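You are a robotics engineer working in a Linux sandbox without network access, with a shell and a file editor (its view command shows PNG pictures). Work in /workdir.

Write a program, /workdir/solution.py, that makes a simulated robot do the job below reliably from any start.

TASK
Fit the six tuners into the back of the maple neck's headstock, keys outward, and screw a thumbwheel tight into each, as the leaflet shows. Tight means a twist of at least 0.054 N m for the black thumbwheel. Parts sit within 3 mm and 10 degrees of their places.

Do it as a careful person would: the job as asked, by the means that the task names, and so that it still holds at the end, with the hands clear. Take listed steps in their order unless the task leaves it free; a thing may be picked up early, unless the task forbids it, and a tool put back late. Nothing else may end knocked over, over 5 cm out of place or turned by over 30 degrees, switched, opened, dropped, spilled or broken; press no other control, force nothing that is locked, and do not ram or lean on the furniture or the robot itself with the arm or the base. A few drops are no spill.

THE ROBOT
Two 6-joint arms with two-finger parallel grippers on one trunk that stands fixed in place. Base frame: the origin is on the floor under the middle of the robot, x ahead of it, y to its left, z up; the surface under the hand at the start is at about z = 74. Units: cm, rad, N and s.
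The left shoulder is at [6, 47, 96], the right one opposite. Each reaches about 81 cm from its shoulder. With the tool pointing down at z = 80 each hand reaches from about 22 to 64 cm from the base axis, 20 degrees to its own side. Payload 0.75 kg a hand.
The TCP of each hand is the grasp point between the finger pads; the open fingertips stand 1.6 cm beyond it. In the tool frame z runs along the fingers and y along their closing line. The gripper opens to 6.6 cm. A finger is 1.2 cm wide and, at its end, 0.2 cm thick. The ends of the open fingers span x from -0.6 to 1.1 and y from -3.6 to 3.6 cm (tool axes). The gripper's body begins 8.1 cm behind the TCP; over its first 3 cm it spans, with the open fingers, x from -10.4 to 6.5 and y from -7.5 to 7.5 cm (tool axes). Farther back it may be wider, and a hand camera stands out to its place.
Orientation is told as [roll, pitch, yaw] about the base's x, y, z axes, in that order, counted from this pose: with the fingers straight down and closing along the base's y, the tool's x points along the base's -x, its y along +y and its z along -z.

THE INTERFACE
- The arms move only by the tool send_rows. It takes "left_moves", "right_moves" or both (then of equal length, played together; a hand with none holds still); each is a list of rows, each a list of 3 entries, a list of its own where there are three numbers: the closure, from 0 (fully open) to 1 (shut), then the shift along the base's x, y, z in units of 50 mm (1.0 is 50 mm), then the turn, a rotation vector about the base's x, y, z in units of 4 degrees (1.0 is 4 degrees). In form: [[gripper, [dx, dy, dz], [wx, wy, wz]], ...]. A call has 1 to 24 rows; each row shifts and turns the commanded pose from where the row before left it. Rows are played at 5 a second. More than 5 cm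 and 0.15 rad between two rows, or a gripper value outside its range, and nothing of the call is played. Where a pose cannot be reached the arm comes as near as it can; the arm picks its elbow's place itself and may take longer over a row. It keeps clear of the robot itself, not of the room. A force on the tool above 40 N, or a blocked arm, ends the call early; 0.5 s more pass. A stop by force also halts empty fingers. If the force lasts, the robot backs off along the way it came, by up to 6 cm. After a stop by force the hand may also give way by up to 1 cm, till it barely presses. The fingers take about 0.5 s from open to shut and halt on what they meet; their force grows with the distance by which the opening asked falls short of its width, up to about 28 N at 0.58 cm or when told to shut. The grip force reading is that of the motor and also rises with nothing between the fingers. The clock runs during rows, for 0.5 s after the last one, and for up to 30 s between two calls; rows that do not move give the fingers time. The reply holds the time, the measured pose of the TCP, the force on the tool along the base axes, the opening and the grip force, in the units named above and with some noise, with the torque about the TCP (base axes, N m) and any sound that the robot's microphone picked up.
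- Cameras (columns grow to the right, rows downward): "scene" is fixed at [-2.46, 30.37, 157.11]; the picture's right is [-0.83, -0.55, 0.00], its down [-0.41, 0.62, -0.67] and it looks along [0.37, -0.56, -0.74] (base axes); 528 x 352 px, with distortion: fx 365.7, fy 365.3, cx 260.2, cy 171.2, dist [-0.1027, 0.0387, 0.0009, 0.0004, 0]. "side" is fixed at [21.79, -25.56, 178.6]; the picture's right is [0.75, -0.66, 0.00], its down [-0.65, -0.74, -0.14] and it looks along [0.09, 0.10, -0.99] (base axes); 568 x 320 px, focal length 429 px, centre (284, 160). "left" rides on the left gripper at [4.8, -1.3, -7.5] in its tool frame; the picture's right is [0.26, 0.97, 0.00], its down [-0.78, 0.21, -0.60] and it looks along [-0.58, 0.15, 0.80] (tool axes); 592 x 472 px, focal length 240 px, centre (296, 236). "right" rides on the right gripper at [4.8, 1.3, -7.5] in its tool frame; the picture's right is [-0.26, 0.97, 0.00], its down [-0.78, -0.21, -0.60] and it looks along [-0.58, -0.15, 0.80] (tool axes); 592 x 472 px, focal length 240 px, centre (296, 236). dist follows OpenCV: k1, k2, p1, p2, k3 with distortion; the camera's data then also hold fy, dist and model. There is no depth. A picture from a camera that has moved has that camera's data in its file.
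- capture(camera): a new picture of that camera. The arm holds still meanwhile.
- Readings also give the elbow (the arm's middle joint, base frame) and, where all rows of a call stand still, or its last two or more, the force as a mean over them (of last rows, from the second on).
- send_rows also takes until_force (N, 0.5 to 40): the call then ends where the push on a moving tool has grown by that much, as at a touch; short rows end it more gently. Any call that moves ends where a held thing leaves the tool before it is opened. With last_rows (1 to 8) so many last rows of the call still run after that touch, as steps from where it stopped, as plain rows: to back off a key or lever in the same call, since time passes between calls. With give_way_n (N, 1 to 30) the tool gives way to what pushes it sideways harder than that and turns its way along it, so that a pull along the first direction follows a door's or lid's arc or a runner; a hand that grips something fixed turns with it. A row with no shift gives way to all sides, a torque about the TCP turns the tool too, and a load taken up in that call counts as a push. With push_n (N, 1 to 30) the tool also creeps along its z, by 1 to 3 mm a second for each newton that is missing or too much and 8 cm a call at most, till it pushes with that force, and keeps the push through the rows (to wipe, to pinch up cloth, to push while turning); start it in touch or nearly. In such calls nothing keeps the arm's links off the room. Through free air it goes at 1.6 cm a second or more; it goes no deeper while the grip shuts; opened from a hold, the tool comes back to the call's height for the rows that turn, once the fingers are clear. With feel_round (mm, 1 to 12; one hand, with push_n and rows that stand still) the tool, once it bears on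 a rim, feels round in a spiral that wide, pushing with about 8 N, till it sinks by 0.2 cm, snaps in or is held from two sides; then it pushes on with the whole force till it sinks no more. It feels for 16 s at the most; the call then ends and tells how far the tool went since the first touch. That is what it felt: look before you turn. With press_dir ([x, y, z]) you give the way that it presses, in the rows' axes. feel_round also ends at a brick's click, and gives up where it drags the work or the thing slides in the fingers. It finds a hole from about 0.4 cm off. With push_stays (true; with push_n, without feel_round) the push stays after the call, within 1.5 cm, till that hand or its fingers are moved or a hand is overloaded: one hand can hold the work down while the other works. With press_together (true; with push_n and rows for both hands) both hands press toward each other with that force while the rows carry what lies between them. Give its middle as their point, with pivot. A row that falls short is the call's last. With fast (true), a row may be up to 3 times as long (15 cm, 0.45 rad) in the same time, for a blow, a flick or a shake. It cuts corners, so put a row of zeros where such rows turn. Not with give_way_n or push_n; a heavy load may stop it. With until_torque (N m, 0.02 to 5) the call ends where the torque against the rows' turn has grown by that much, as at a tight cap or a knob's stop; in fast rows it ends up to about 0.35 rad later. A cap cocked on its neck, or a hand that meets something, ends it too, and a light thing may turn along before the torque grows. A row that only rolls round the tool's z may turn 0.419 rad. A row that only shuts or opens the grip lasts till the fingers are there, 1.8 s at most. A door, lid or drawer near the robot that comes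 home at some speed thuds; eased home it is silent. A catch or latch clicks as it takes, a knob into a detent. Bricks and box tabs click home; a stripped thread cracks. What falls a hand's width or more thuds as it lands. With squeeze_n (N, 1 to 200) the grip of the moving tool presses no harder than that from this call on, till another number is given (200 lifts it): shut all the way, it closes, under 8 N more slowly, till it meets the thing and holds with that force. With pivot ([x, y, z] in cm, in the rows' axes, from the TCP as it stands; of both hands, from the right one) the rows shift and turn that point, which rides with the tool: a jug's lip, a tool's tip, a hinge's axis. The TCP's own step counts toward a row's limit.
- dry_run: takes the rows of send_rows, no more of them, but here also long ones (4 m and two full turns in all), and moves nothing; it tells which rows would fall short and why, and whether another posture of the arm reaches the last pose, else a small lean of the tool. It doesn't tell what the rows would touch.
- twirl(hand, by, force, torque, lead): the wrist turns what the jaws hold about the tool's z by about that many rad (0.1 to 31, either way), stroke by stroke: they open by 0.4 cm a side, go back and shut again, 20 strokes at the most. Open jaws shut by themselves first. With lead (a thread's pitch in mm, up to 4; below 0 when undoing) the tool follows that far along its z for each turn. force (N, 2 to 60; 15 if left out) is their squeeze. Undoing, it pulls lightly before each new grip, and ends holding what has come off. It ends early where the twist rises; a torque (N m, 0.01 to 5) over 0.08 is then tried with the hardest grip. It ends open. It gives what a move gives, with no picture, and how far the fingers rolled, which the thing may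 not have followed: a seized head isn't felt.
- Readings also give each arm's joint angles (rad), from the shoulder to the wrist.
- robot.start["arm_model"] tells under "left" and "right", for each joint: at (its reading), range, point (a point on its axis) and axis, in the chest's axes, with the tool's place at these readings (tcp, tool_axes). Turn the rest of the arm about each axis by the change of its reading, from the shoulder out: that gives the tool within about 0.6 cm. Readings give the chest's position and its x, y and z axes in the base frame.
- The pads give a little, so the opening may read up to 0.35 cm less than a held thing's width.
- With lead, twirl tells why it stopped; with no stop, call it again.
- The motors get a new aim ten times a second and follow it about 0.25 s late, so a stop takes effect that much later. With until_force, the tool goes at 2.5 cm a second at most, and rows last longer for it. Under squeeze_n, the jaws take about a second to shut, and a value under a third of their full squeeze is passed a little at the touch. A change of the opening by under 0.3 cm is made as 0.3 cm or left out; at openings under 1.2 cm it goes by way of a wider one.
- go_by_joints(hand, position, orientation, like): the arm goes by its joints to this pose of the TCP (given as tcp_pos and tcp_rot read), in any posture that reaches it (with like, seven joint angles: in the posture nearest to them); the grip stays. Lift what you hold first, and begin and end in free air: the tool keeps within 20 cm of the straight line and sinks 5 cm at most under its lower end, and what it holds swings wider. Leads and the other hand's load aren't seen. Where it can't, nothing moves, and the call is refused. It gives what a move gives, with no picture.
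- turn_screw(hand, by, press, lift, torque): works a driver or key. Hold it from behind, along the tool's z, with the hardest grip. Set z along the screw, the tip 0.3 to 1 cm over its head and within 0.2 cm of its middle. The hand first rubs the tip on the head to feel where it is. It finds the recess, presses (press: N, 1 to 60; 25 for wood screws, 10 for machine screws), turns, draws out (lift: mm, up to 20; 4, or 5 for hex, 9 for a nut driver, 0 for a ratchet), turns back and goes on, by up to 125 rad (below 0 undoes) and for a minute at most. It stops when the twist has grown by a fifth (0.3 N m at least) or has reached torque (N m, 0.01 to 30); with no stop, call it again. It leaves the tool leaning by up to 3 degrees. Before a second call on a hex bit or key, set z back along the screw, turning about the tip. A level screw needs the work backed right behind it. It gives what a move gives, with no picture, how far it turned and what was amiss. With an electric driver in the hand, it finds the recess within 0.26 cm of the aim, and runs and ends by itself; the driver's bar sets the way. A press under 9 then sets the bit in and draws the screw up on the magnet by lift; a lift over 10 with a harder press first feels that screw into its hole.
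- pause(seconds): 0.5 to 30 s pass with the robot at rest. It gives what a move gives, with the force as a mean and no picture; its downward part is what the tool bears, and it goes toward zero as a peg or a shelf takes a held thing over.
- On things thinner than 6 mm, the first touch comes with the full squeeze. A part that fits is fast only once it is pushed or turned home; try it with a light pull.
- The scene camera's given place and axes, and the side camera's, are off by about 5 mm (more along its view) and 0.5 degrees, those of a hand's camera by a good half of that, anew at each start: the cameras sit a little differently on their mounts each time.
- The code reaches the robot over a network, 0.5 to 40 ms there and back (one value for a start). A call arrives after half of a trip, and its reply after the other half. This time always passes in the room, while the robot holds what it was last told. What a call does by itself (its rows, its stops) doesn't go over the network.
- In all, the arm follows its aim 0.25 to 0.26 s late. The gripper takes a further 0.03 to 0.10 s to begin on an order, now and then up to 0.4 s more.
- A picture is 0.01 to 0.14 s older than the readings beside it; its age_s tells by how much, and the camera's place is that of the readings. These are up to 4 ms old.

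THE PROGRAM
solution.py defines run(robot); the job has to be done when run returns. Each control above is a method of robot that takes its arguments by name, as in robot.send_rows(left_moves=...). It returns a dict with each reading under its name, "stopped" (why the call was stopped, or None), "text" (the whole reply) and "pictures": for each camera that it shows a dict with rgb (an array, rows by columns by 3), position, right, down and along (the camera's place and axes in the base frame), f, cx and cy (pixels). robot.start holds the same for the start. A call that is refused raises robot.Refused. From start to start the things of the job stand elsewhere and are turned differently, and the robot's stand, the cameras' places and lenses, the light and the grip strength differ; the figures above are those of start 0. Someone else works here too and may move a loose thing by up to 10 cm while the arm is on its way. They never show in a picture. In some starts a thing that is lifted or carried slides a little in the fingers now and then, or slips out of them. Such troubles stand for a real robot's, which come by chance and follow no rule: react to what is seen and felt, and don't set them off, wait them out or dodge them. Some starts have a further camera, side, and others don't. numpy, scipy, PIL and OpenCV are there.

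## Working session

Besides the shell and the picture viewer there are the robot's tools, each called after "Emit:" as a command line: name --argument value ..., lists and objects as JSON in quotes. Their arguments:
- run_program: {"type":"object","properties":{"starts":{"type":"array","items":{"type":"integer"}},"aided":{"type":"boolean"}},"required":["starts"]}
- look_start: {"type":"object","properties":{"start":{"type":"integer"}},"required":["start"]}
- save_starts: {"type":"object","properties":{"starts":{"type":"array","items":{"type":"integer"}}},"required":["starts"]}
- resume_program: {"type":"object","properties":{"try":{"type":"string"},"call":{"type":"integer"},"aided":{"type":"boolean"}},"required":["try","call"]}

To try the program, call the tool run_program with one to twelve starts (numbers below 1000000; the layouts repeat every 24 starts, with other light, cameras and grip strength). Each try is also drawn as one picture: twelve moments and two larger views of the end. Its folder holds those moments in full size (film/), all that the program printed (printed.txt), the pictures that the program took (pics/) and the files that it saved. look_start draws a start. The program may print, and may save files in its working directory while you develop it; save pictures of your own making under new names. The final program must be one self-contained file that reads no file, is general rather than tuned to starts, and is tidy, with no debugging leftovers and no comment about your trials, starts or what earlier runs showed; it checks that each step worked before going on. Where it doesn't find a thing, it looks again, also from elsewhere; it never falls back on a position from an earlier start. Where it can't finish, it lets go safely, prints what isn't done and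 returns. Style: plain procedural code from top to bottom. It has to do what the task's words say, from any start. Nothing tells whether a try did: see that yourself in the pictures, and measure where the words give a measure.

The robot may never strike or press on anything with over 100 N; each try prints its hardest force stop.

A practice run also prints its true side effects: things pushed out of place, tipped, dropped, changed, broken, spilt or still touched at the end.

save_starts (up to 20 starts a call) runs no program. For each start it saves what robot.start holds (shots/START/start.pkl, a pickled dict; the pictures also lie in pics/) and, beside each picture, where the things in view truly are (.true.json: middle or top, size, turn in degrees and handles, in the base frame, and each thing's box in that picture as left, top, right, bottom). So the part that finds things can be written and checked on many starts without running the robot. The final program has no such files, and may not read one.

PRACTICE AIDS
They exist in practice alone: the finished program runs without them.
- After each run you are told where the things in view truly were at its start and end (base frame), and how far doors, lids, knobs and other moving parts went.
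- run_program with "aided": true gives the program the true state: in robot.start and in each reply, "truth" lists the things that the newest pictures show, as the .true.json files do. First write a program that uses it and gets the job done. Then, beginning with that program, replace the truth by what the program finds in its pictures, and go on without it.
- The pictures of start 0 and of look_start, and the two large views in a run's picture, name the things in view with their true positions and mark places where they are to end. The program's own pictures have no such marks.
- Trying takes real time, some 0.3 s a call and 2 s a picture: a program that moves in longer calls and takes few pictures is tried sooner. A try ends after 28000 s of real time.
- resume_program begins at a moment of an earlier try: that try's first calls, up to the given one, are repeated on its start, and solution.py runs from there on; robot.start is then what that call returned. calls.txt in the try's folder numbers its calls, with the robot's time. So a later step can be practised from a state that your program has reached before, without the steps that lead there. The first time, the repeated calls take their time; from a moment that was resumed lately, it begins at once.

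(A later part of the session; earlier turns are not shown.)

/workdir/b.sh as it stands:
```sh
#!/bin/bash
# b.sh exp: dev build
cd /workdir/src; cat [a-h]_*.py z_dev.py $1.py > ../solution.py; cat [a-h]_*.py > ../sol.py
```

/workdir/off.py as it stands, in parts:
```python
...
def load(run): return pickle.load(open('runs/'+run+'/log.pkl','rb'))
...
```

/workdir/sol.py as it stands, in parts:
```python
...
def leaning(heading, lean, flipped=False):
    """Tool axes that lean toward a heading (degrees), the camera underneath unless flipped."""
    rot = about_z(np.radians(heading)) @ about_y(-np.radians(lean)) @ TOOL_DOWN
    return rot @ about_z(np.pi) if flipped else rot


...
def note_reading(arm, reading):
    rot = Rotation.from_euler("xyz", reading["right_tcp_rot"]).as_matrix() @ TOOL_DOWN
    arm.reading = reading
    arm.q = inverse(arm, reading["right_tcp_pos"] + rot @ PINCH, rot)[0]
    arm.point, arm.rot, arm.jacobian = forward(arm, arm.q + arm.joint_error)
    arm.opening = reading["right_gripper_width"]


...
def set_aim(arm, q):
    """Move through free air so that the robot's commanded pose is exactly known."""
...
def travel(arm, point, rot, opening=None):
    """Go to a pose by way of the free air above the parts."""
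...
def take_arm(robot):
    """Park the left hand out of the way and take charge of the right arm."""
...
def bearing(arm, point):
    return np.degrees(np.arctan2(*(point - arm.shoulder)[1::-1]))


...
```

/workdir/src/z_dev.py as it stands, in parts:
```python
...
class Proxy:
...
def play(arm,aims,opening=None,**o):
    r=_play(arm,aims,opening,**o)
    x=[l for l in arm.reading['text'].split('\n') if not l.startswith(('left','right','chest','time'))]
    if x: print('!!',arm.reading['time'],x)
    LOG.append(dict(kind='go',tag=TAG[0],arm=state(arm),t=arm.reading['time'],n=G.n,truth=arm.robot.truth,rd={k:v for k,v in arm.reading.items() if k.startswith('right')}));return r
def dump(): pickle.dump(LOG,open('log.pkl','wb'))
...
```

```bash
cd /workdir; cat src/g_look.py src/h_work.py src/z_dev.py src/x3.py
```

```text
# ---------------------------------------------------------------- looking about

def find_headstock(arm):
    """Search the bench for the headstock, and calibrate the arm on it. None if it isn't seen."""
    for x, y in [(x, y) for y in (-8, -22, 4, -36) for x in (52, 63, 42)]:
        view = look_at(arm, np.array([x, y, FACE_Z]), 20)
        if arm.mount is arm.given_mount:
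            calibrate_mount(arm, [view])
            place_view(arm, view)
        sighting = camera_over_headstock(view)
        if sighting is None:
            continue
        middle = np.r_[(view.position - view.axes @ sighting[1].T @ sighting[0])[:2], FACE_Z]
        views = [view] + [look_at(arm, middle, distance, swing, lean) for swing, lean, distance in CALIBRATION_VIEWS]
        sightings = [(view, sighting) for view, sighting in zip(views, map(camera_over_headstock, views)) if sighting]
        if len(sightings) > 3:
            return calibrate(arm, sightings)
    return None


def survey(arm, bench):
    """Look over the whole mat for the blocks and the loose parts, each time from another side."""
    swing = (0, 25, -25)[bench.surveys % 3]
    bench.surveys += 1
    views = [look_at(arm, np.r_[bench.head.point[:2] + [x, y], TABLE_Z], 27, swing, 8)
             for k, y in enumerate((14, 4, -6, -17, -29, -42)) for x in ((-10, -25), (-25, -10))[k % 2]]
    bench.blocks, bench.loose = find_blocks(views, bench.head), []
    bench.loose = find_parts(views, bench)


def look_round(arm, target):
    """Close views of a place from three sides, the nearest side first."""
    order = 1 if (arm.point - target) @ about_z(np.radians(bearing(arm, target)))[:, 1] + arm.q[3] < 0 else -1
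    return [look_at(arm, target, distance, swing, lean) for swing, lean, distance in CLOSE_VIEWS[::order]]


def inspect(arm, bench, part):
    """Look closely at a loose part and its neighbours. Returns it as now seen, or None if it is gone."""
    spot = middle_of(part)
    views = look_round(arm, spot)
    seen = identify(views, spot, guesses_on(level_under(bench, spot, 0.2), ["wheel"] if part.kind == "wheel" else KINDS[:2]))
    others = [other for other in bench.loose if other is not part]
    for other in others:
        if sum(sees(view, middle_of(other)[None])[0] for view in views) > 1:
            again = fit_part(other, views)
            if belief(again) > 0.75:
                other.point, other.rot = again.point, again.rot
    if belief(seen) < 0.66:
        bench.loose = others
        return None
    seen = fit_part(seen, views)
    bench.loose = [other for other in others if not overlap(other, seen)] + [seen]
    bench.loose += find_parts(views, bench)
    return seen


def track_neck(bench, views):
    """Follow the neck, which may slide along its cradle, by its holes or by the tuners in it."""
    seats = [tuner_seat(bench, hole) for hole in range(6) if bench.tuners[hole]]

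    def refit(slide, some):
        return [fit_part(new_part(seat.kind, seat.point + slide * bench.head.rot[:, 1], seat.rot, True), views)
                for seat in some]

    if seats:
        slide = 0
        if np.median([tuner.score for tuner in refit(0, seats)]) < 0.5:
            slide = max(np.arange(-2, 2.1, 0.4), key=lambda slide: sum(tuner.score for tuner in refit(slide, seats)))
        shifts = [tuner.point - seat.point for tuner, seat in zip(refit(slide, seats), seats) if tuner.score > 0.45]
    else:
        shifts = [view.position - bench.head.rot @ sighting[0] - bench.head.point
                  for view, sighting in zip(views, map(camera_over_headstock, views)) if sighting]
    shift = np.median(shifts, axis=0) * [1, 1, 0] if shifts else np.zeros(3)
    if np.linalg.norm(shift) > 0.12:
        for thing in [bench.head] + fitted_parts(bench):
            thing.point = thing.point + shift


def is_seated(seat, tuner):
    off, askew = tuner.point - seat.point, np.degrees(turn_vector(tuner.rot @ seat.rot.T))
    return tuner.score > 0.45 and np.linalg.norm(off) < 0.22 and np.linalg.norm(askew[:2]) < 6 and abs(askew[2]) < 8


def wheel_on(tuner, views):
    """The thumbwheel that stands in a tuner, or None."""
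    guesses = [new_part("wheel", tuner.point + height * UP, np.eye(3), True) for height in (1.4, 1.7, 2.0)]
    wheel = max((fit_part(guess, views, (0.15, 0.15, 0.3, 0.05, 0.05, 0.05)) for guess in guesses), key=belief)
    off = wheel.point - tuner.point
    return wheel if wheel.score > 0.6 and np.linalg.norm(off[:2]) < 0.25 and 1.2 < off[2] < 2.05 else None


def review(arm, bench, hole):
    """Look closely at a hole of the headstock, and note what is in it and what lies about."""
    views = look_round(arm, bench.head.point + bench.head.rot @ POST_HOLES[hole] * 0.7 + UP)
    track_neck(bench, views)
    seat = tuner_seat(bench, hole)
    tuner = fit_part(seat, views)
    if not is_seated(seat, tuner) or tuner.score < 0.6:
        tuner = max(tuner, identify(views, middle_of(seat), guesses_on(FACE_Z, [seat.kind])), key=belief)
    seated = is_seated(seat, tuner)
    bench.tuners[hole], bench.wheels[hole] = (tuner, wheel_on(tuner, views)) if seated else (None, None)
    bench.loose = [part for part in bench.loose if not overlap(part, seat)]
    if not seated and belief(tuner) > 0.56 and not any(overlap(tuner, part) for part in fitted_parts(bench)):
        bench.loose.append(tuner)
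    bench.loose += find_parts(views, bench)


# ---------------------------------------------------------------- handling parts

def held_part(arm):
    rot = arm.rot @ arm.held.rot.T
    return new_part(arm.held.kind, arm.point - rot @ arm.held.point, rot)


def note_hold(arm, part, point, rot):
    arm.held.point, arm.held.rot = (point - part.point) @ part.rot, part.rot.T @ rot


def check_hold(arm):
    """Look how the part really sits between the fingers. False if it isn't there."""
    view = snap(arm)
    if abs(arm.opening - arm.held.width) > 0.35:
        return False
    part, fits = held_part(arm), []
    for x, z, pivot in [(0, 0, 0)] + [(x, z, pivot) for x in (-0.4, 0, 0.4) for z in (0, 0.4) for pivot in (-0.3, 0, 0.3)]:
        swing = turn(pivot * arm.rot[:, 1])
        guess = new_part(part.kind, arm.point + arm.rot @ [x, 0, z] + swing @ (part.point - arm.point), swing @ part.rot)
        fits.append(fit_part(guess, [view], (0.25, 0.08, 0.25, 0.05, 0.15, 0.08), arm.rot))
        fits[-1].score -= 0.05 * np.linalg.norm([x, z, pivot])
        if fits[0].score > 0.75:
            break
    best = max(fits, key=lambda fit: fit.score)
    if best.score > 0.4:
        note_hold(arm, best, view.point, view.rot)
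    return True


def rise(arm, height):
    """Lift the hand straight up, out of a tight place."""
    point, rot = arm.point, arm.rot
    for step in np.arange(1, height + 0.1):
        nudge(arm, point + step * UP, rot, 2)


def take(arm, bench, part, pose, hold):
    """Pick up a part, standing in a pose, with a grip. False if that didn't work."""
    point, rot = hand_at(pose, hold)
    travel(arm, point + 3 * UP, rot, hold.width + TAKE_GAP)
    if not still_there(pose, snap(arm)):
        return False
    glide(arm, point + 1.3 * UP, rot)
    settle(arm, point + 1.1 * UP, rot, 0.1, 0.4)
    settle(arm, point, rot)
    grip(arm, 0, squeeze_n=SQUEEZE[part.kind])
    if abs(arm.opening - hold.width) > 0.3:
        grip(arm, hold.width + TAKE_GAP)
        rise(arm, 2)
        return False
    slip = (arm.point - point) @ rot * [1, 0, 1]
    arm.held = SimpleNamespace(kind=part.kind, point=hold.point + hold.rot @ slip, rot=hold.rot, width=hold.width)
    bench.loose = [other for other in bench.loose if other is not part]
    rise(arm, 3 if part.sunk and part.kind != "wheel" else 1)
    return True


def still_there(part, view):
    return fit_part(part, [view], (0.1, 0.1, 0.1, 0.05, 0.05, 0.05)).score > 0.3


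def let_go(arm):
    grip(arm, arm.held.width + RELEASE_GAP)
    arm.held = None
    rise(arm, 2)


def heights_over(target):
    """The heights by which a part comes down to its place."""
    return (3.3, 2.9, 2.0, 1.1, 0.5, 0) if target.sunk and target.kind != "wheel" else (1.4, 1.0, 0.3, 0)


def carry(arm, bench, goals):
    """Bring the held part over a goal, or over a stopover. Returns that pose, or None if the part is lost."""
    for tries_left in (3, 2, 1, 0):
        if not check_hold(arm):
            return None
        choice = choose(arm, bench, arm.held.kind, obstacles(bench), [arm.held], np.zeros(1), goals)
        target = choice[1] if choice else free_place(arm, bench)
        point, rot = hand_at(target, arm.held)
        point = point + heights_over(target)[0] * UP
        if np.linalg.norm(point - arm.point) < 1.5 and np.linalg.norm(turn_vector(rot @ arm.rot.T)) < 0.2:
            break
        travel(arm, point, rot)
        goals = [target] if target.sunk else goals
    return target


def free_place(arm, bench):
    """The held part as it is, on a free patch of the mat."""
    part = held_part(arm)
    lowest = min((np.vstack(PIECES[part.kind]) @ part.rot[2]).min(),
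                 arm.point[2] - part.point[2] + (HAND_POINTS @ arm.rot[2]).min() - 0.2)
    places = [new_part(part.kind, spot - lowest * UP, about_z(yaw) @ part.rot)
              for spot in free_spots(bench, obstacles(bench)) for yaw in np.radians(np.arange(0, 360, 30))]
    return max(places, key=lambda place: min(room(arm, *hand_at(place, arm.held)), 3))


def lower(arm, target):
    """Lower the held part into its place. Returns how far above it the part stopped."""
    point, rot = hand_at(target, arm.held)
    heights = heights_over(target)
    settle(arm, point + heights[1] * UP, rot, 0.06, 0.2)
    for height in heights[2:]:
        settle(arm, point + height * UP, rot, 0.12, 0.15, 3)
        if arm.point[2] - point[2] > height + 0.4:
            break
    return arm.point[2] - point[2]


def pick_part(arm, bench, kind, goals):
    """The loose part of a kind to take next: a tuner that lies before one that stands, else the easiest."""
    plans = [(part, plan_take(arm, bench, part, goals)) for part in bench.loose if part.kind == kind]
    plans = [(plan[3] - 10 * min(belief(part), 0.8) + 10 * (kind != "wheel" and part.sunk), part)
             for part, plan in plans if plan]
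    return min(plans, key=lambda plan: plan[0])[1] if plans else None


def bring(arm, bench, kind, goals):
    """Take a loose part of a kind toward one of the goals, and see what has come of it."""
    part = pick_part(arm, bench, kind, goals)
    if part is None:
        return survey(arm, bench)
    part = inspect(arm, bench, part)
    plan = part and part.kind == kind and plan_take(arm, bench, part, goals)
    if not plan or not take(arm, bench, part, *plan[:2]):
        return
    target = carry(arm, bench, goals)
    if target is None:
        arm.held = None
        return survey(arm, bench)
    lower(arm, target)
    left = held_part(arm)
    let_go(arm)
    if target.sunk:
        review(arm, bench, target.hole)
    else:
        left.score = 1
        bench.loose.append(left)


# ---------------------------------------------------------------- screwing

def turning_pose(middle, hold, heading):
    return hand_at(new_part("wheel", middle, about_z(np.radians(heading + 180))), hold)


def plan_strokes(arm, bench, hole):
    """The grip that gives the longest stroke for the least lean, and the headings that the stroke runs through."""
    middle = tuner_seat(bench, hole).point + WHEEL_HOME * UP
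    headings = bearing(arm, middle) + np.arange(90, -91, -5)
    poses = [new_part("wheel", middle, about_z(np.radians(heading + 180))) for heading in headings]
    holds = [hold for hold in GRIPS["wheel"] if hold.rot[0, 0] > 0.5]
    costs = hold_costs(arm, obstacles(bench, bench.tuners[hole], bench.wheels[hole]), poses, holds, STROKE_GAP)
    options = []
    for hold, column in zip(holds, costs.T):
        for first in range(len(headings)):
            for last in range(first + 2, min(first + 27, len(headings))):
                worth = (last - first) / (2 + column[first:last + 1].max()) / (1.3 - hold.rot[0, 2])
                options.append((worth, hold, headings[first:last + 1]))
    worth, hold, headings = max(options, key=lambda option: option[0])
    return (hold, headings) if worth > 0 else None


def stroke(arm, middle, hold, headings):
    """Turn a thumbwheel clockwise once through the headings, pressing a little, and swing back over it.

    False if the fingers didn't get hold of it.
    """
    point, rot = turning_pose(middle, hold, headings[0])
    if not arm.aim_known or np.linalg.norm(point - arm.point) > 3:
        travel(arm, point + 1.2 * UP, rot, hold.width + STROKE_GAP)
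    settle(arm, point + 0.7 * UP, rot, 0.15, 0.5, 3)
    settle(arm, point, rot, 0.1, 0.15, 4)
    grip(arm, 0, squeeze_n=SQUEEZE["wheel"])
    held = abs(arm.opening - hold.width) < 0.15 and abs(arm.point[2] - point[2]) < 0.4
    if held:
        path = [joints_for(arm, *turning_pose(middle - 0.8 * UP, hold, heading)) for heading in headings[1:]]
        held = play(arm, led(arm, path)) and abs(arm.opening - hold.width) < 0.15
    grip(arm, hold.width + STROKE_GAP)
    if held:
        back = [(0.6, headings[-1])] + [(1.2, heading) for heading in np.r_[headings[:0:-2], headings[0]]]
        play(arm, led(arm, [joints_for(arm, *turning_pose(middle + lift * UP, hold, heading)) for lift, heading in back]))
    else:
        rise(arm, 2)
    return held


def turns_left(bench, hole):
    return np.clip((bench.wheels[hole].point[2] - FACE_Z - WHEEL_HOME) / PITCH, 0, 3)


def tighten(arm, bench, hole):
    """Screw a thumbwheel down. From near its stop, go on by a whole turn more, so that the fingers slip on it."""
    plan = plan_strokes(arm, bench, hole)
    if plan is None:
        return
    hold, headings = plan
    left = turns_left(bench, hole)
    middle = np.r_[bench.tuners[hole].point[:2], FACE_Z + WHEEL_HOME + 0.1]
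    count = int(np.ceil((left + (left < 1.5)) * 360 / (headings[0] - headings[-1])))
    done = all(stroke(arm, middle, hold, headings) for _ in range(count))
    review(arm, bench, hole)
    bench.tight[hole] = done and left < 1.5 and bench.wheels[hole] is not None and turns_left(bench, hole) < 1


# ---------------------------------------------------------------- the job

def next_step(arm, bench):
    """Do what comes next in the leaflet's order. False when all is done."""
    empty = [hole for hole in range(6) if bench.tuners[hole] is None]
    if empty:
        kind = KINDS[empty[0] // 3]
        bring(arm, bench, kind, [tuner_seat(bench, hole) for hole in empty if KINDS[hole // 3] == kind])
        return True
    for hole in (2, 1, 0, 5, 4, 3):
        if bench.wheels[hole] is None:
            bench.tight[hole] = False
            bring(arm, bench, "wheel", wheel_seats(bench, hole))
            return True
        if not bench.tight[hole]:
            tighten(arm, bench, hole)
            return True
    return False


# ---- dev
import pickle,time,base64,zlib
np.set_printoptions(precision=2,suppress=True,linewidth=200)
LOG=[];TAG=[''];G=SimpleNamespace(arm=None,bench=None,d=np.zeros(3),n=0)
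_snap=snap;_play=play;_set_aim=set_aim
class Proxy:
    def __init__(s,r): s.r=r;s.start=r.start;s.Refused=r.Refused;s.truth=r.start.get('truth') or []
    def __getattr__(s,k):
        f=getattr(s.r,k)
        def call(**a):
            c=f(**a);G.n+=1;s.truth=c.get('truth') or []
            if k=='capture': s.raw=c['pictures'][a['camera']]
            return c
        return call
def state(arm): return pickle.loads(pickle.dumps({k:v for k,v in vars(arm).items() if k not in('robot','reading')}))
def bstate():
    if G.bench is None: return None
    def cl(x):
        if isinstance(x,list): return [cl(y) for y in x]
        if isinstance(x,SimpleNamespace): return SimpleNamespace(**{k:cl(v) for k,v in vars(x).items() if k!='views'})
        return x.copy() if isinstance(x,np.ndarray) else x
    return cl(G.bench)
def snap(arm):
    v=_snap(arm);d={k:x for k,x in vars(v).items() if k not in('rgb','tone','free','corners')}
    pic=dict(arm.robot.raw);pic['rgb']=cv2.imencode('.png',pic['rgb'])[1]
    LOG.append(dict(kind='pic',tag=TAG[0],view=d,pic=pic,truth=arm.robot.truth,arm=state(arm),t=arm.reading['time'],n=G.n,bench=bstate()));return v
def play(arm,aims,opening=None,**o):
    r=_play(arm,aims,opening,**o)
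    x=[l for l in arm.reading['text'].split('\n') if not l.startswith(('left','right','chest','time'))]
    if x: print('!!',arm.reading['time'],x)
    LOG.append(dict(kind='go',tag=TAG[0],arm=state(arm),t=arm.reading['time'],n=G.n,truth=arm.robot.truth,rd={k:v for k,v in arm.reading.items() if k.startswith('right')}));return r
def dump(): pickle.dump(LOG,open('log.pkl','wb'))
def desc(R): return f"h{np.degrees(np.arctan2(R[1,2],R[0,2])):.0f} l{np.degrees(np.arccos(-R[2,2])):.0f}{' flip' if R[2,0]>.05 else ''} s{np.degrees(np.arcsin(R[2,1])):.0f}"
def centre(p): return p.point+(p.rot@[-.4,1.45*(1 if p.kind=='treble' else -1),-.6] if p.kind!='wheel' else 0)
def tr(p):
    T=[t for t in G.arm.robot.truth if t['name'].startswith({'wheel':'black'}.get(p.kind,p.kind))]
    if not T: return ''
    t=min(T,key=lambda t:np.linalg.norm(t['centre']-centre(p)+G.d));return f" |true{np.array(t['centre'])+G.d-centre(p)} y{t['yaw']:.0f} t{t['tilt']}"
def pd(p,t=True):
    if p is None: return 'None'
    return f"{p.kind[0]}{'*' if p.sunk else ''}{p.point} y{np.degrees(np.arctan2(p.rot[1,0],p.rot[0,0])):.0f} t{np.degrees(np.arccos(np.clip(p.rot[2,2],-1,1))):.0f} s{p.score:.2f}"+(f" hole{p.hole}" if hasattr(p,'hole') else '')+(tr(p) if t else '')
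def wrap(name,show,tag=True):
    if name not in globals(): return
    f=globals()[name]
    def g(*a,**k):
        old=TAG[0]
        if tag: TAG[0]=name
        t=time.process_time();r=f(*a,**k);TAG[0]=old
        s=show(r,*a)
        if s is not None: print(f"[{G.n} {G.arm.reading['time']:.0f}s c{time.process_time()-t:.0f}] {name}: {s}",flush=True)
        return r
    globals()[name]=g
def sh_head(r,arm):
    n=[t for t in arm.robot.start.get('truth') or [] if 'neck' in t['name']]
    if n and r: G.d=np.r_[r.point[:2]-np.array(n[0]['centre'][:2])-[0,24.2],0]
    return r and f"{r.point} yaw {np.degrees(turn_vector(r.rot)[2]):.1f} d{G.d} err{arm.joint_error*1000}"
def sh_hold(r,arm):
    p=held_part(arm);return f"{r} open{arm.opening} at{(p.point-arm.point)@arm.rot} hold{arm.held.point} z{arm.held.rot[:,2]} {pd(p)}"
wrap('find_headstock',sh_head)
wrap('survey',lambda r,arm,b:f"{[x[[0,1,6]].round(1).tolist() for x in b.blocks]}"+''.join('\n     '+pd(p) for p in b.loose))
wrap('inspect',lambda r,arm,b,p:f"{pd(r)} n={len(b.loose)}")
wrap('take',lambda r,arm,b,p,pose,hold:f"{r} w{hold.width} {desc(hand_at(pose,hold)[1])} open{arm.opening} "+(pd(held_part(arm)) if arm.held else ''))
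wrap('still_there',lambda r,p,v:(lambda s:f"{r} {s:.2f}" if s<.6 else None)(fit_part(p,[v],(0.1, 0.1, 0.1, 0.05, 0.05, 0.05)).score),False)
wrap('check_hold',sh_hold)
wrap('carry',lambda r,arm,*a:pd(r,False)+' '+desc(arm.rot))
wrap('lower',lambda r,arm,t:f"{r:.2f} off{held_part(arm).point-t.point} {pd(held_part(arm))}")
wrap('let_go',lambda r,*a:None)
wrap('stroke',lambda r,*a:None if r else 'FAILED')
wrap('plan_strokes',lambda r,*a:r and f"l{np.degrees(np.arccos(-r[0].rot[2,2])):.0f} {r[1][[0,-1]]}" or 'NONE')
wrap('review',lambda r,arm,b,h:f"{h} head{b.head.point[:2]} true{[(np.array(t['centre'])+G.d+[0,24.2,1])[:2] for t in arm.robot.truth if 'neck' in t['name']][:1]} n={len(b.loose)} {pd(b.tuners[h])}"+(f"\n        {pd(b.wheels[h])}" if b.wheels[h] else ''))
def mark(r,arm,b,*a):
    LOG.append(dict(kind='mark',n=G.n,arm=state(arm),bench=bstate(),d=G.d));return f"MARK {''.join(str(sum(bool(x[h]) for x in(b.tuners,b.wheels,b.tight))) for h in range(6))}"
wrap('next_step',mark)
def resume(robot,blob):
    e=pickle.loads(zlib.decompress(base64.b64decode(blob)));G.n=e['n'];G.d=e['d']
    arm=SimpleNamespace(robot=robot,**e['arm']);arm.reading=robot.start;note_reading(arm,robot.start);G.arm=arm;G.bench=e['bench'];return arm,e['bench']
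def begin(robot):
    arm=G.arm=take_arm(robot)
    head=find_headstock(arm)
    bench=G.bench=SimpleNamespace(head=head,blocks=[],loose=[],tuners=[None]*6,wheels=[None]*6,surveys=0,tight=[False]*6)
    survey(arm,bench);print(mark(0,arm,bench),G.n);return arm,bench
def run(robot):
    robot=Proxy(robot)
    try:
        arm,bench=resume(robot,BLOB) if 'BLOB' in globals() else begin(robot)
        for _ in range(globals().get('STEPS',40)):
            if not next_step(arm,bench): break
        print('END',mark(0,arm,bench),arm.reading['time'])
    finally: dump()
```

```bash
cd /workdir; cat off.py t42.py; ls runs | tail -12; ls runs/023_start0 | head; ls shots | tr '\n' ' '; ls v | tail -20
```

```text
import pickle,sys,copy,time
from sol import *
import sol
np.set_printoptions(precision=3,suppress=True,linewidth=200)
def load(run): return pickle.load(open('runs/'+run+'/log.pkl','rb'))
def mkarm(e): return SimpleNamespace(**copy.deepcopy(e['arm']))
def mkview(e,arm=None):
    if e['pic']['rgb'].ndim<3: e=dict(e,pic=dict(e['pic'],rgb=cv2.imdecode(e['pic']['rgb'],1)))
    if arm is None: arm=mkarm(e)
    v=SimpleNamespace(**copy.deepcopy(e['view']));v.rgb=cv2.GaussianBlur(e['pic']['rgb'].astype(np.float32),(0,0),0.6);v.tone=np.log(v.rgb+25);v.corners=None;v.raw=e['pic']['rgb'];v.truth=e['truth'];v.tag=e['tag']
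    if arm is not None: place_view(arm,v)
    return v
def pics(L,*tags): return [e for e in L if e['kind']=='pic' and (not tags or e['tag'].startswith(tags))]
def grid(ims,cols,f='v/a.png'):
    h=max(i.shape[0] for i in ims);w=max(i.shape[1] for i in ims)
    M=np.zeros(((len(ims)+cols-1)//cols*h,cols*w,3),np.uint8)
    for k,i in enumerate(ims): M[k//cols*h:k//cols*h+i.shape[0],k%cols*w:k%cols*w+i.shape[1]]=i
    cv2.imwrite(f,M)
def bgr(v,gam=1): return np.ascontiguousarray((255*(v.raw[:,:,::-1]/255.)**gam).astype(np.uint8))
def label(im,t): cv2.putText(im,str(t),(3,14),0,0.5,(0,255,255),1);return im
def crop(v,centre,items=(),half=45,sc=4,gam=.7,pts=()):
    cen=project(v,np.array(centre,float)).round().astype(int)
    im=cv2.getRectSubPix(bgr(v,gam),(2*half+1,2*half+1),(float(cen[0]),float(cen[1])))
    im=cv2.resize(im,None,fx=sc,fy=sc,interpolation=cv2.INTER_CUBIC)
    for X in items:
        P=(project(v,X)-cen+half+.5)*sc-.5
        cv2.polylines(im,[np.int32(cv2.convexHull(np.float32(P))*8)],True,(0,0,255),1,cv2.LINE_AA,3)
    for X in pts:
        for p in ((project(v,X)-cen+half+.5)*sc-.5).reshape(-1,2): cv2.circle(im,tuple(int(a) for a in p.round()),1,(0,0,255),-1)
    return im

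def calibrated(L):
    P=pics(L,'head','find');arm=mkarm(P[-1]);arm.reading=None
    V=[mkview(e,arm) for e in P];obs=[(v,camera_over_headstock(v)) for v in V]
    nr=sol.note_reading;sol.note_reading=lambda *a:0
    head=calibrate(arm,[o for o in obs if o[1] is not None]);sol.note_reading=nr
    return arm,head
def cached(run):
    import os
    L=load(run);f=f'runs/{run}/cal.pkl'
    if not os.path.exists(f): pickle.dump(calibrated(L),open(f,'wb'))
    return (L,)+pickle.load(open(f,'rb'))
from off import *
L=load(sys.argv[1]);a,b=int(sys.argv[2]),int(sys.argv[3]);prev=None
for e in L:
    if e['kind']=='go' and a<=e['n']<=b:
        A=mkarm(e);s=''
        if A.held is not None:
            p=held_part(A);c=p.point+(p.rot@[-.4,1.45*(1 if p.kind=='treble' else -1),-.6] if p.kind!='wheel' else 0);last=c
            s=f"part{p.point.round(2)} r{np.degrees(turn_vector(p.rot@about_z(np.pi/2))).round(0)}"
        else: c=A.point
        t=min(e['truth'],key=lambda t:np.linalg.norm(t['centre']-c))
        print(e['n'],e['tag'][:5],s or A.point.round(2),'dq',((A.q-prev.q)*1000).round() if prev else '','lead',((A.aim-A.q-JOINT_SAG)*1000).round(),'o',A.opening,t['centre'],t['yaw'],t['tilt']);prev=A
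018_start12
018_start15
018_start19
018_start2
018_start4
019_start19
020_start1
021_start1
022_start1
023_start0
023_start12
023_start4
calls.txt
film
film.png
log.pkl
pics
printed.txt
solution.py
0 1 10 11 12 13 14 15 16 17 18 19 2 20 21 22 23 3 4 5 6 7 8 9 a.png
b.png
c.png
```

View /workdir/start0/pics/000_scene.png

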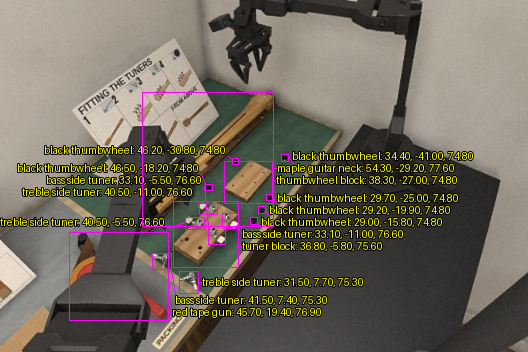

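```bash
cd /workdir; cut -c1-210 runs/023_start4/printed.txt | sed -n 1,110p
```

```text
[18 24s c2] find_headstock: [54.47 -5.82 78.6 ] yaw -0.0 d[ 0.17 -0.82  0.  ] err[ 15.28   6.73  -2.97 -86.85  13.23 -22.78]
[42 51s c18] survey: [[38.0, -27.8, 75.6], [40.0, -2.8, 77.2]]
     w[ 30.67 -15.8   74.8 ] y-0 t2 s0.84 |true[ 0.1  -0.22  0.  ] y65 t0
     w[ 28.94 -27.51  74.73] y1 t1 s0.67 |true[ 0.23 -0.21  0.07] y-49 t0
     b*[37.5   2.54 77.28] y-88 t2 s0.58 |true[-0.05 -0.23 -0.12] y-88 t0
     t*[42.19 -2.87 77.27] y-88 t2 s0.58 |true[-0.07 -0.13 -0.11] y-88 t0
     w[ 32.67 -41.41  74.7 ] y2 t2 s0.65 |true[ 0.2  -0.21  0.1 ] y-32 t0
     b*[37.92 -8.39 77.26] y-88 t2 s0.55 |true[ 0.02 -0.3  -0.1 ] y-88 t0
     t*[42.    2.72 77.23] y-89 t1 s0.54 |true[-0.18 -0.17 -0.04] y-88 t0
     w[ 47.16 -31.89  74.67] y-0 t1 s0.62 |true[ 0.11 -0.03  0.13] y-91 t0
     b*[37.74 -3.01 77.2 ] y-89 t2 s0.54 |true[-0.1  -0.17 -0.02] y-88 t0
     w[ 45.81 -42.79  74.65] y-1 t3 s0.59 |true[ 0.36 -0.04  0.15] y51 t0
     t*[42.41 -8.28 77.16] y-89 t1 s0.50 |true[-0.08 -0.17  0.06] y-88 t0
     w*[ 34.04 -29.73  75.4 ] y-0 t1 s0.57 |true[ 0.13 -0.19  0.2 ] y-123 t3
MARK 000000 42
[48 77s c3] inspect: t*[42.14 -2.86 77.14] y-88 t1 s0.70 |true[-0.   -0.14  0.04] y-88 t0 n=12
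[61 94s c0] take: True w2.24 h4 l30 s1 open2.22 t[42.17 -2.89 80.08] y-90 t2 s0.00 |true[-0.04 -0.21  0.04] y-90 t3
[62 94s c0] check_hold: True open2.22 at[ 0.67 -0.23  0.43] hold[-0.22  0.36  0.71] z[-0.02  0.5  -0.86] t[42.07 -2.93 80.22] y-90 t3 s0.00 |true[ 0.06 -0.16 -0.08] y-90 t3
[64 98s c0] check_hold: True open2.22 at[ 0.66 -0.23  0.38] hold[-0.21  0.37  0.67] z[-0.02  0.51 -0.86] t[ 57.   -10.08  81.72] y-91 t1 s0.00 |true[0.22 0.08 0.  ] y-90 t1
[64 98s c0] carry: t*[57.17 -9.83 78.6 ] y-90 t0 s0.00 hole0 h2 l30 s1
[72 105s c0] lower: 0.94 off[ 0.21 -0.01  0.92] t[57.38 -9.84 79.52] y-88 t4 s0.00 |true[ 0.13  0.03 -0.01] y-88 t4
[81 116s c2] review: 0 head[54.47 -5.82] true[array([54.47, -5.82])] n=12 None
[81 116s c6] next_step: MARK 000000
[87 125s c0] inspect: None n=11
[87 125s c0] next_step: MARK 000000
[93 132s c2] inspect: t*[42.08  2.44 77.11] y-88 t1 s0.66 |true[-0.15 -0.11  0.06] y-88 t0 n=11
[105 147s c0] take: True w2.24 h3 l31 s0 open2.22 t[42.09  2.53 80.36] y-90 t2 s0.00 |true[-0.18 -0.15  0.04] y-90 t2
[106 147s c0] check_hold: True open2.22 at[ 0.68 -0.22  0.39] hold[-0.21  0.38  0.69] z[-0.01  0.52 -0.86] t[41.96  2.51 80.51] y-90 t3 s0.00 |true[-0.03 -0.11 -0.08] y-90 t2
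[108 151s c0] check_hold: True open2.22 at[ 0.73 -0.24  0.41] hold[-0.23  0.38  0.75] z[-0.01  0.56 -0.83] t[56.74 -9.79 81.31] y-90 t3 s0.00 |true[0.12 0.16 0.07] y-90 t5
[108 151s c0] carry: t*[57.17 -9.83 78.6 ] y-90 t0 s0.00 hole0 h2 l31 s1
[117 160s c0] lower: 2.61 off[0.11 0.16 2.6 ] t[57.28 -9.66 81.2 ] y-89 t2 s0.00 |true[-0.17  0.1  -0.04] y-90 t8
[126 171s c3] review: 0 head[54.47 -5.82] true[array([54.47, -5.82])] n=12 None
[126 171s c5] next_step: MARK 000000
[132 184s c3] inspect: t*[42.22 -8.69 77.13] y-89 t2 s0.73 |true[-0.   -0.08  0.03] y-88 t0 n=12
[148 203s c0] take: True w2.24 h3 l46 s2 open2.22 t[42.23 -8.61 80.09] y-91 t3 s0.00 |true[ 0.15 -0.28  0.04] y-92 t5
[149 203s c0] check_hold: True open2.22 at[ 0.91 -0.23  0.31] hold[-0.22  0.45  0.85] z[-0.01  0.68 -0.73] t[42.14 -8.65 80.17] y-92 t5 s0.00 |true[ 0.22 -0.22 -0.09] y-92 t5
[151 207s c0] check_hold: True open2.22 at[ 0.89 -0.23  0.22] hold[-0.21  0.5   0.78] z[-0.02  0.68 -0.73] t[56.89 -1.94 81.49] y-90 t1 s0.00 |true[ 0.14  0.02 -0.17] y-90 t1
[151 207s c0] carry: t*[57.17 -1.83 78.6 ] y-90 t0 s0.00 hole2 h1 l43 s1
[164 220s c0] lower: 0.95 off[0.04 0.1  0.93] t[57.22 -1.73 79.53] y-88 t2 s0.00 |true[ 0.21  0.03 -0.08] y-88 t3
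[173 232s c2] review: 2 head[54.47 -5.82] true[array([54.47, -5.82])] n=12 t*[57.31 -1.83 78.67] y-89 t1 s0.63 |true[ 0.02  0.07 -0.08] y-89 t0
[173 232s c5] next_step: MARK 001000
[197 263s c9] survey: [[40.0, -3.6, 77.2], [38.2, -27.8, 75.6]]
     b*[37.9  -3.55 77.27] y-88 t3 s0.63 |true[-0.06 -0.26 -0.1 ] y-88 t0
     b*[37.77  1.85 77.24] y-90 t3 s0.59 |true[-0.03 -0.18 -0.1 ] y-89 t0
     w*[ 33.82 -29.86  75.56] y1 t0 s0.67 |true[ 0.35 -0.07  0.04] y-123 t3
     b*[37.96 -9.01 77.24] y-89 t3 s0.58 |true[ 0.08 -0.22 -0.09] y-89 t0
     w[ 47.04 -31.91  74.71] y-0 t1 s0.64 |true[ 0.23 -0.02  0.09] y-91 t0
     w[ 32.5  -41.5   74.79] y-0 t0 s0.62 |true[ 0.37 -0.13  0.01] y-32 t0
     w[ 30.54 -16.    74.8 ] y-0 t2 s0.62 |true[ 0.23 -0.02 -0.  ] y65 t0
     w[ 28.93 -27.54  74.7 ] y0 t1 s0.61 |true[ 0.24 -0.18  0.1 ] y-49 t0
     w[ 45.76 -42.81  74.73] y-0 t0 s0.60 |true[ 0.41 -0.01  0.07] y51 t0
     b[ 62.28 -12.49  75.09] y9 t90 s0.44 |true[-24.87   4.4    0.33] y-89 t0
[197 263s c10] next_step: MARK 001000
[221 301s c10] survey: [[40.2, -3.3, 77.2], [38.2, -27.6, 75.6]]
     w[ 29.07 -27.48  74.71] y-0 t1 s0.84 |true[ 0.1  -0.24  0.09] y-49 t0
     w[ 30.7  -15.79  74.76] y0 t2 s0.79 |true[ 0.07 -0.23  0.04] y65 t0
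     w*[ 34.1  -29.69  75.47] y2 t1 s0.73 |true[ 0.07 -0.23  0.13] y-123 t3
     b*[37.9   1.87 77.16] y-88 t2 s0.59 |true[-0.15 -0.17  0.  ] y-89 t0
     b*[38.   -3.64 77.14] y-90 t1 s0.56 |true[-0.18 -0.17  0.06] y-88 t0
     w[ 47.1  -31.86  74.66] y0 t2 s0.63 |true[ 0.17 -0.06  0.14] y-91 t0
     w[ 45.92 -42.76  74.71] y1 t2 s0.60 |true[ 0.25 -0.06  0.09] y51 t0
     b*[38.1  -9.13 77.26] y-92 t1 s0.52 |true[-0.11 -0.15 -0.03] y-89 t0
     w[ 32.74 -41.4   74.73] y-2 t2 s0.60 |true[ 0.13 -0.23  0.07] y-32 t0
[221 301s c10] next_step: MARK 001000
[245 338s c11] survey: [[40.2, -3.6, 77.2], [38.0, -27.8, 75.6]]
     w[ 30.65 -15.85  74.84] y0 t2 s0.80 |true[ 0.12 -0.18 -0.04] y65 t0
     b*[37.77  1.87 77.27] y-90 t2 s0.60 |true[-0.03 -0.2  -0.12] y-89 t0
     b*[37.97 -3.61 77.16] y-89 t1 s0.58 |true[-0.13 -0.19  0.03] y-88 t0
     w[ 28.93 -27.52  74.69] y-1 t3 s0.66 |true[ 0.24 -0.2   0.11] y-49 t0
     b*[38.01 -8.98 77.23] y-89 t3 s0.58 |true[ 0.03 -0.25 -0.06] y-89 t0
     w[ 45.77 -42.79  74.65] y-1 t3 s0.63 |true[ 0.4  -0.04  0.15] y51 t0
     w[ 32.66 -41.45  74.68] y0 t1 s0.60 |true[ 0.21 -0.18  0.12] y-32 t0
     w*[ 33.99 -29.73  75.44] y-0 t1 s0.58 |true[ 0.18 -0.19  0.16] y-123 t3
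     w[ 47.05 -31.89  74.68] y-1 t1 s0.57 |true[ 0.22 -0.03  0.12] y-91 t0
[245 338s c11] next_step: MARK 001000
[269 377s c10] survey: [[40.0, -3.6, 77.2], [38.2, -27.8, 75.6]]
     b*[37.89 -3.58 77.31] y-89 t2 s0.61 |true[-0.06 -0.24 -0.14] y-88 t0
     b*[37.95 -9.01 77.23] y-89 t3 s0.60 |true[ 0.09 -0.23 -0.07] y-89 t0
     b*[37.78  1.88 77.26] y-89 t3 s0.59 |true[-0.03 -0.19 -0.12] y-89 t0
     w[ 32.48 -41.47  74.79] y0 t0 s0.64 |true[ 0.39 -0.16  0.01] y-32 t0
     w[ 30.58 -15.95  74.82] y0 t2 s0.63 |true[ 0.2  -0.08 -0.02] y65 t0
     w*[ 33.84 -29.89  75.61] y1 t1 s0.63 |true[ 0.34 -0.04 -0.01] y-123 t3
     w[ 46.99 -31.92  74.72] y0 t1 s0.59 |true[ 0.28 -0.01  0.08] y-91 t0
     w[ 28.84 -27.52  74.72] y0 t2 s0.59 |true[ 0.33 -0.21  0.08] y-49 t0
     w[ 45.74 -42.77  74.78] y-0 t1 s0.58 |true[ 0.43 -0.06  0.02] y51 t0
     t[56.98 -9.78 80.  ] y22 t146 s0.45 |true[ 1.41  0.43 -1.86] y-155 t86
[269 377s c10] next_step: MARK 001000
[293 415s c9] survey: [[40.2, -3.3, 77.2], [38.2, -27.6, 75.6]]
     w[ 47.17 -31.82  74.77] y-1 t1 s0.72 |true[ 0.1  -0.11  0.03] y-91 t0
     w[ 29.01 -27.47  74.74] y0 t1 s0.72 |true[ 0.16 -0.25  0.06] y-49 t0
     w[ 30.69 -15.79  74.78] y0 t1 s0.70 |true[ 0.08 -0.24  0.02] y65 t0
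     b*[37.91  1.88 77.1 ] y-89 t3 s0.58 |true[-0.17 -0.19  0.05] y-89 t0
     w*[ 34.07 -29.67  75.47] y1 t2 s0.64 |true[ 0.1  -0.25  0.13] y-123 t3
     w[ 45.91 -42.75  74.63] y2 t2 s0.62 |true[ 0.27 -0.07  0.17] y51 t0
     w[ 32.61 -41.41  74.82] y0 t1 s0.61 |true[ 0.26 -0.21 -0.02] y-32 t0
     b*[38.11 -9.2  77.2 ] y-93 t1 s0.52 |true[-0.11 -0.09  0.  ] y-89 t0
     b*[37.99 -3.58 77.24] y-90 t1 s0.52 |true[-0.17 -0.24 -0.04] y-88 t0
[293 415s c9] next_step: MARK 001000
[317 451s c12] survey: [[40.2, -3.3, 77.2], [38.0, -27.8, 75.6]]
     w[ 30.66 -15.83  74.8 ] y-1 t0 s0.80 |true[ 0.11 -0.19 -0.  ] y65 t0
     w[ 28.96 -27.51  74.71] y-0 t1 s0.68 |true[ 0.21 -0.22  0.09] y-49 t0
     b*[38.   -8.96 77.27] y-89 t2 s0.59 |true[ 0.03 -0.26 -0.1 ] y-89 t0
     b*[37.93 -3.63 77.15] y-89 t3 s0.58 |true[-0.08 -0.14  0.02] y-88 t0
     b*[37.78  1.92 77.29] y-89 t3 s0.56 |true[-0.04 -0.25 -0.14] y-89 t0
     w[ 47.14 -31.9   74.61] y-2 t1 s0.59 |true[ 0.13 -0.02  0.19] y-91 t0
     w*[ 33.97 -29.74  75.44] y0 t2 s0.58 |true[ 0.2  -0.18  0.16] y-123 t3
     w[ 32.64 -41.46  74.7 ] y-0 t1 s0.58 |true[ 0.23 -0.16  0.1 ] y-32 t0
     w[ 45.85 -42.82  74.64] y-0 t2 s0.57 |true[0.32 0.   0.16] y51 t0
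[317 451s c12] next_step: MARK 001000
[341 492s c11] survey: [[40.0, -3.6, 77.2], [38.2, -27.8, 75.6]]
```

```bash
cd /workdir; cat t43.py t44.py t45.py | head -80; python3 - <<'E'
import pickle
s=pickle.load(open('shots/0/start.pkl','rb'))
print(s['arm_model']['right'])
E
```

```text
from off import *
for run in sys.argv[1:]:
    L=[e for e in load(run) if e['kind']=='go'][:450];R=[]
    for a,b in zip(L,L[1:]):
        if b['n']-a['n']>2 or not b['arm']['aim_known']: continue
        if b['tag'] in('find_headstock','survey','inspect','review','carry'): 
            R.append((b['n'],b['arm']['q'],b['arm']['aim']-b['arm']['q'],b['arm']['way'],b['arm']['q']-a['arm']['q']))
    print(run,len(R))
    Q=np.array([r[1] for r in R]);D=np.array([r[2] for r in R])*1000;W=np.array([r[3] for r in R]);N=np.array([r[0] for r in R])
    bend=Q[:,2]-.196
    # cartesian offset of wrist as regressors
    A=mkarm(L[-1]);J=np.array([np.linalg.inv(forward(A,q)[2]) for q in Q])
    for j in range(6):
        X=np.c_[np.ones(len(Q)),W[:,j]];c=np.linalg.lstsq(X,D[:,j],rcond=None)[0];s0=np.std(D[:,j]-X@c)
        X2=np.c_[X,1/np.sin(bend/2)-2,np.sin(Q[:,1])-.7,np.sin(Q[:,1]+Q[:,2]+Q[:,4]*np.cos(Q[:,3]))];c2=np.linalg.lstsq(X2,D[:,j],rcond=None)[0]
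        print('  ',j,c.round(1),round(s0,1),c2.round(1),round(np.std(D[:,j]-X2@c2),1))
from off import *
for run in sys.argv[1:]:
    L=[e for e in load(run) if e['kind']=='go'][:450];R=[]
    for b in L:
        if b['tag'] in('find_headstock','survey','inspect','review') and b['arm']['aim_known']:
            A=mkarm(b);p,r=tcp_pose(A,A.aim-JOINT_SAG);p2,r2=tcp_pose(A,A.q)
            R.append(np.r_[b['n'],(p-p2)*10,turn_vector(r@r2.T)*1000])
    R=np.array(R);print(run)
    for k in range(0,min(len(R),200),12): print('  ',R[k:k+12].mean(0).round(1),R[k:k+12,1:].std(0).round(1))
from off import *
R=[]
for run,nmax in (('020_start1',300),('023_start4',240),('023_start12',420),('023_start0',75),('018_start0',99),('018_start2',99),('018_start4',99),('018_start12',99),('018_start15',99),('018_start19',99)):
    L=[e for e in load(run) if e['kind']=='go']
    for k,(a,b) in enumerate(zip(L,L[1:])):
        if b.get('n',0)>nmax or not b['arm']['aim_known']: continue
        if b['tag'] in('find_headstock','survey','inspect','review','carry','head','tuner','wheel'):
            R.append((b['arm']['q'],b['arm']['aim']-b['arm']['q'],b['arm']['way'],b['arm']['q']-a['arm']['q']))
Q,D,W,M=[np.array(x) for x in zip(*R)];D=D*1000;print(len(Q))
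re=np.sin(Q[:,1]+.196);rw=np.sin(Q[:,1]+Q[:,2]);p=Q[:,1]+Q[:,2]
rt=np.sin(p)*np.cos(Q[:,4])+np.cos(p)*np.sin(Q[:,4])*np.cos(Q[:,3])
t4=np.sin(p)*np.sin(Q[:,4])*np.sin(Q[:,3]);t5=np.cos(p)*np.sin(Q[:,4])+np.sin(p)*np.cos(Q[:,4])*np.cos(Q[:,3])
o=np.ones(len(Q))
for j,F in ((0,[o]),(1,[o,re,rw,rt]),(1,[o,30*re+30*rw]),(2,[o,rw,rt]),(3,[o,t4]),(4,[o,t5]),(5,[o])):
    m=np.abs(M[:,j])>.03
    X=np.c_[np.transpose(F),W[:,j]];c=np.linalg.lstsq(X[m],D[m,j],rcond=None)[0]
    X2=np.c_[np.transpose(F),np.transpose(F)*W[:,j:j+1]];c2=np.linalg.lstsq(X2[m],D[m,j],rcond=None)[0]
    print(j,c.round(2),np.std((D[:,j]-X@c)[m]).round(1),'|',c2.round(2),np.std((D[:,j]-X2@c2)[m]).round(1),np.std(D[m,j]).round(1))
{'at': [0.22951, 0.12968, 0.0, 1.4748, 0.00017, 1.54933, 0.22724], 'range': [[-3.05433, 3.05433], [-1.81514, 1.22173], [0.0, 0.0], [0.03491, 3.10669], [-3.05433, 3.05433], [-1.8326, 2.19911], [-3.05433, 3.05433]], 'point': [[6.0, -47.0, -4.81], [6.0, -47.0, 0.0], [6.0, -47.0, 0.0], [15.53, -44.77, 28.98], [34.99, -40.23, 28.31], [44.72, -37.95, 27.97], [44.6, -37.98, 17.5]], 'axis': [[0.0, 0.0, 1.0], [-0.2275, 0.9738, 0.0], [0.0, 0.0, 0.0], [-0.2275, 0.9738, 0.0], [0.9732, 0.2274, -0.0336], [-0.2275, 0.9738, 0.0001], [-0.0118, -0.0026, -0.9999]], 'slides': [False, False, False, False, False, False, False], 'tcp': [44.5, -38.0, 8.0], 'tool_axes': [[-0.9999, -0.0015, 0.011], [-0.0015, 1.0, -0.0026], [-0.011, -0.0026, -0.9999]]}
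```

```bash
cd /workdir; grep -l feel_round *.py src/*.py; grep -n "feel_round" e*.py | cut -c1-220; cat > src/x5.py <<'E'
def run(robot):
    robot=Proxy(robot);arm=G.arm=take_arm(robot);D=[]
    def rec(tag): D.append((tag,arm.reading['time'],arm.aim.copy(),arm.q.copy(),arm.reading['right_contact_force'],arm.reading['right_moment']))
    for k,(p,l) in enumerate((([57,-5,90],35),([42,-5,90],10),([30,-25,90],15))):
        p=np.array(p,float);rot=leaning(bearing(arm,p),l)
        travel(arm,p,rot);set_aim(arm,arm.q);a0=arm.aim.copy();rec((k,'start'))
        st=np.array([1,4,2,1.5,1.5,1.5])*1e-3
        for s in list(range(1,11))+['p']*4+list(range(9,-11,-1))+['p']*4+list(range(-9,5)):
            if s=='p': note_reading(arm,robot.pause(seconds=2));rec((k,'p'))
            else: play(arm,[a0+st*s]);rec((k,s))
    pickle.dump(D,open('id.pkl','wb'))
E
./b.sh x5
```

```text
(no output)
```

Emit:
run_program --starts '[4,12]' --aided true

```text
start 4: the program ran to its end; ended at 174 s after 164 calls; force stops 0; side effects: none; picture: runs/024_start4/film.png
truly, at the start (base frame, cm): treble side tuner middle [43.1, 3.8, 76.6], turned -88.0 degrees; treble side tuner middle [43.4, -1.7, 76.6], turned -88.0 degrees; treble side tuner middle [43.6, -7.2, 76.6], turned -88.0 degrees; bass side tuner middle [35.8, 3.5, 76.6], turned -88.0 degrees; bass side tuner middle [36.0, -2.0, 76.6], turned -88.0 degrees; bass side tuner middle [36.3, -7.5, 76.6], turned -88.0 degrees; black thumbwheel middle [29.0, -26.9, 74.8], turned -49.0 degrees; black thumbwheel middle [34.0, -29.1, 75.6], turned -123.0 degrees; black thumbwheel middle [46.0, -42.0, 74.8], turned 51.0 degrees; black thumbwheel middle [32.7, -40.8, 74.8], turned -32.0 degrees; black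 thumbwheel middle [30.6, -15.2, 74.8], turned 65.0 degrees; black thumbwheel middle [47.1, -31.1, 74.8], turned -91.0 degrees; tuner block middle [39.7, -2.0, 75.6], turned -88.0 degrees; thumbwheel block middle [38.3, -27.0, 74.8], turned -90.0 degrees; maple guitar neck middle [54.3, -29.2, 77.6], turned -90.0 degrees; red tape gun middle [45.7, 19.4, 76.9], turned 2.0 degrees
truly, at the end (base frame, cm): treble side tuner middle [43.1, 3.8, 76.6], turned -88.0 degrees; treble side tuner middle [43.4, -1.7, 76.6], turned -88.0 degrees; treble side tuner middle [43.6, -7.2, 76.6], turned -88.0 degrees; bass side tuner middle [35.8, 3.5, 76.6], turned -88.0 degrees; bass side tuner middle [36.0, -2.0, 76.6], turned -88.0 degrees; bass side tuner middle [36.3, -7.5, 76.6], turned -88.0 degrees; black thumbwheel middle [29.0, -26.9, 74.8], turned -49.0 degrees; black thumbwheel middle [34.0, -29.1, 75.6], turned -123.0 degrees; black thumbwheel middle [46.0, -42.0, 74.8], turned 51.0 degrees; black thumbwheel middle [32.7, -40.8, 74.8], turned -32.0 degrees; black thumbwheel middle [30.6, -15.2, 74.8], turned 65.0 degrees; black thumbwheel middle [47.1, -31.1, 74.8], turned -91.0 degrees; thumbwheel block middle [38.3, -27.0, 74.8], turned -90.0 degrees; maple guitar neck middle [54.3, -29.2, 77.6], turned -90.0 degrees; tuner block middle [39.7, -2.0, 75.6], turned -88.0 degrees; brown carton right bottom flap middle [34.8, 39.0, 74.4], turned to -0.0 degrees (shut 90.0, open 0.0)
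truly, parts that move: brown carton right bottom flap turns from 90 (shut) to 0 (open) degrees: -0 at the start, -0 to -0 on the way, -0 at the end; brown carton back bottom flap turns from 90 (shut) to 0 (open) degrees: 0 at the start, 0 to 0 on the way, 0 at the end

start 12: the program ran to its end; ended at 171 s after 164 calls; force stops 0; side effects: none; picture: runs/024_start12/film.png
truly, at the start (base frame, cm): treble side tuner middle [45.1, 6.9, 75.3], turned -3.0 degrees; treble side tuner middle [40.5, -5.5, 76.6], turned -90.0 degrees; treble side tuner middle [40.5, -11.0, 76.6], turned -90.0 degrees; bass side tuner middle [35.5, 6.5, 75.3], turned -29.0 degrees; bass side tuner middle [33.1, -5.5, 76.6], turned -90.0 degrees; bass side tuner middle [36.5, -17.4, 74.8], turned -36.0 degrees; black thumbwheel middle [29.2, -15.6, 74.8], turned 91.0 degrees; black thumbwheel middle [39.2, -40.6, 74.8], turned -168.0 degrees; black thumbwheel middle [33.5, -37.0, 74.8], turned 86.0 degrees; black thumbwheel middle [46.5, -37.2, 74.8], turned -167.0 degrees; black thumbwheel middle [28.6, -25.0, 74.8], turned -161.0 degrees; black thumbwheel middle [46.1, -28.7, 74.8], turned 65.0 degrees; thumbwheel block middle [38.3, -27.0, 74.8], turned -90.0 degrees; maple guitar neck middle [54.3, -29.2, 77.6], turned -90.0 degrees; tuner block middle [36.8, -5.7, 75.6], turned -90.0 degrees; red tape gun middle [45.7, 19.4, 76.9], turned 2.0 degrees
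truly, at the end (base frame, cm): treble side tuner middle [45.1, 6.9, 75.3], turned -3.0 degrees; treble side tuner middle [40.5, -5.5, 76.6], turned -90.0 degrees; treble side tuner middle [40.5, -11.0, 76.6], turned -90.0 degrees; bass side tuner middle [35.5, 6.5, 75.3], turned -29.0 degrees; bass side tuner middle [33.1, -5.5, 76.6], turned -90.0 degrees; bass side tuner middle [36.5, -17.4, 74.8], turned -36.0 degrees; black thumbwheel middle [29.2, -15.6, 74.8], turned 91.0 degrees; black thumbwheel middle [39.2, -40.6, 74.8], turned -168.0 degrees; black thumbwheel middle [33.5, -37.0, 74.8], turned 86.0 degrees; black thumbwheel middle [46.5, -37.2, 74.8], turned -167.0 degrees; black thumbwheel middle [28.6, -25.0, 74.8], turned -161.0 degrees; black thumbwheel middle [46.1, -28.7, 74.8], turned 65.0 degrees; thumbwheel block middle [38.3, -27.0, 74.8], turned -90.0 degrees; tuner block middle [36.8, -5.7, 75.6], turned -90.0 degrees; maple guitar neck middle [54.3, -29.2, 77.6], turned -90.0 degrees; brown carton right bottom flap middle [34.8, 39.0, 74.4], turned to -0.0 degrees (shut 90.0, open 0.0)
truly, parts that move: brown carton right bottom flap turns from 90 (shut) to 0 (open) degrees: -0 at the start, -0 to -0 on the way, -0 at the end; brown carton back bottom flap turns from 90 (shut) to 0 (open) degrees: 0 at the start, 0 to 0 on the way, 0 at the end
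```

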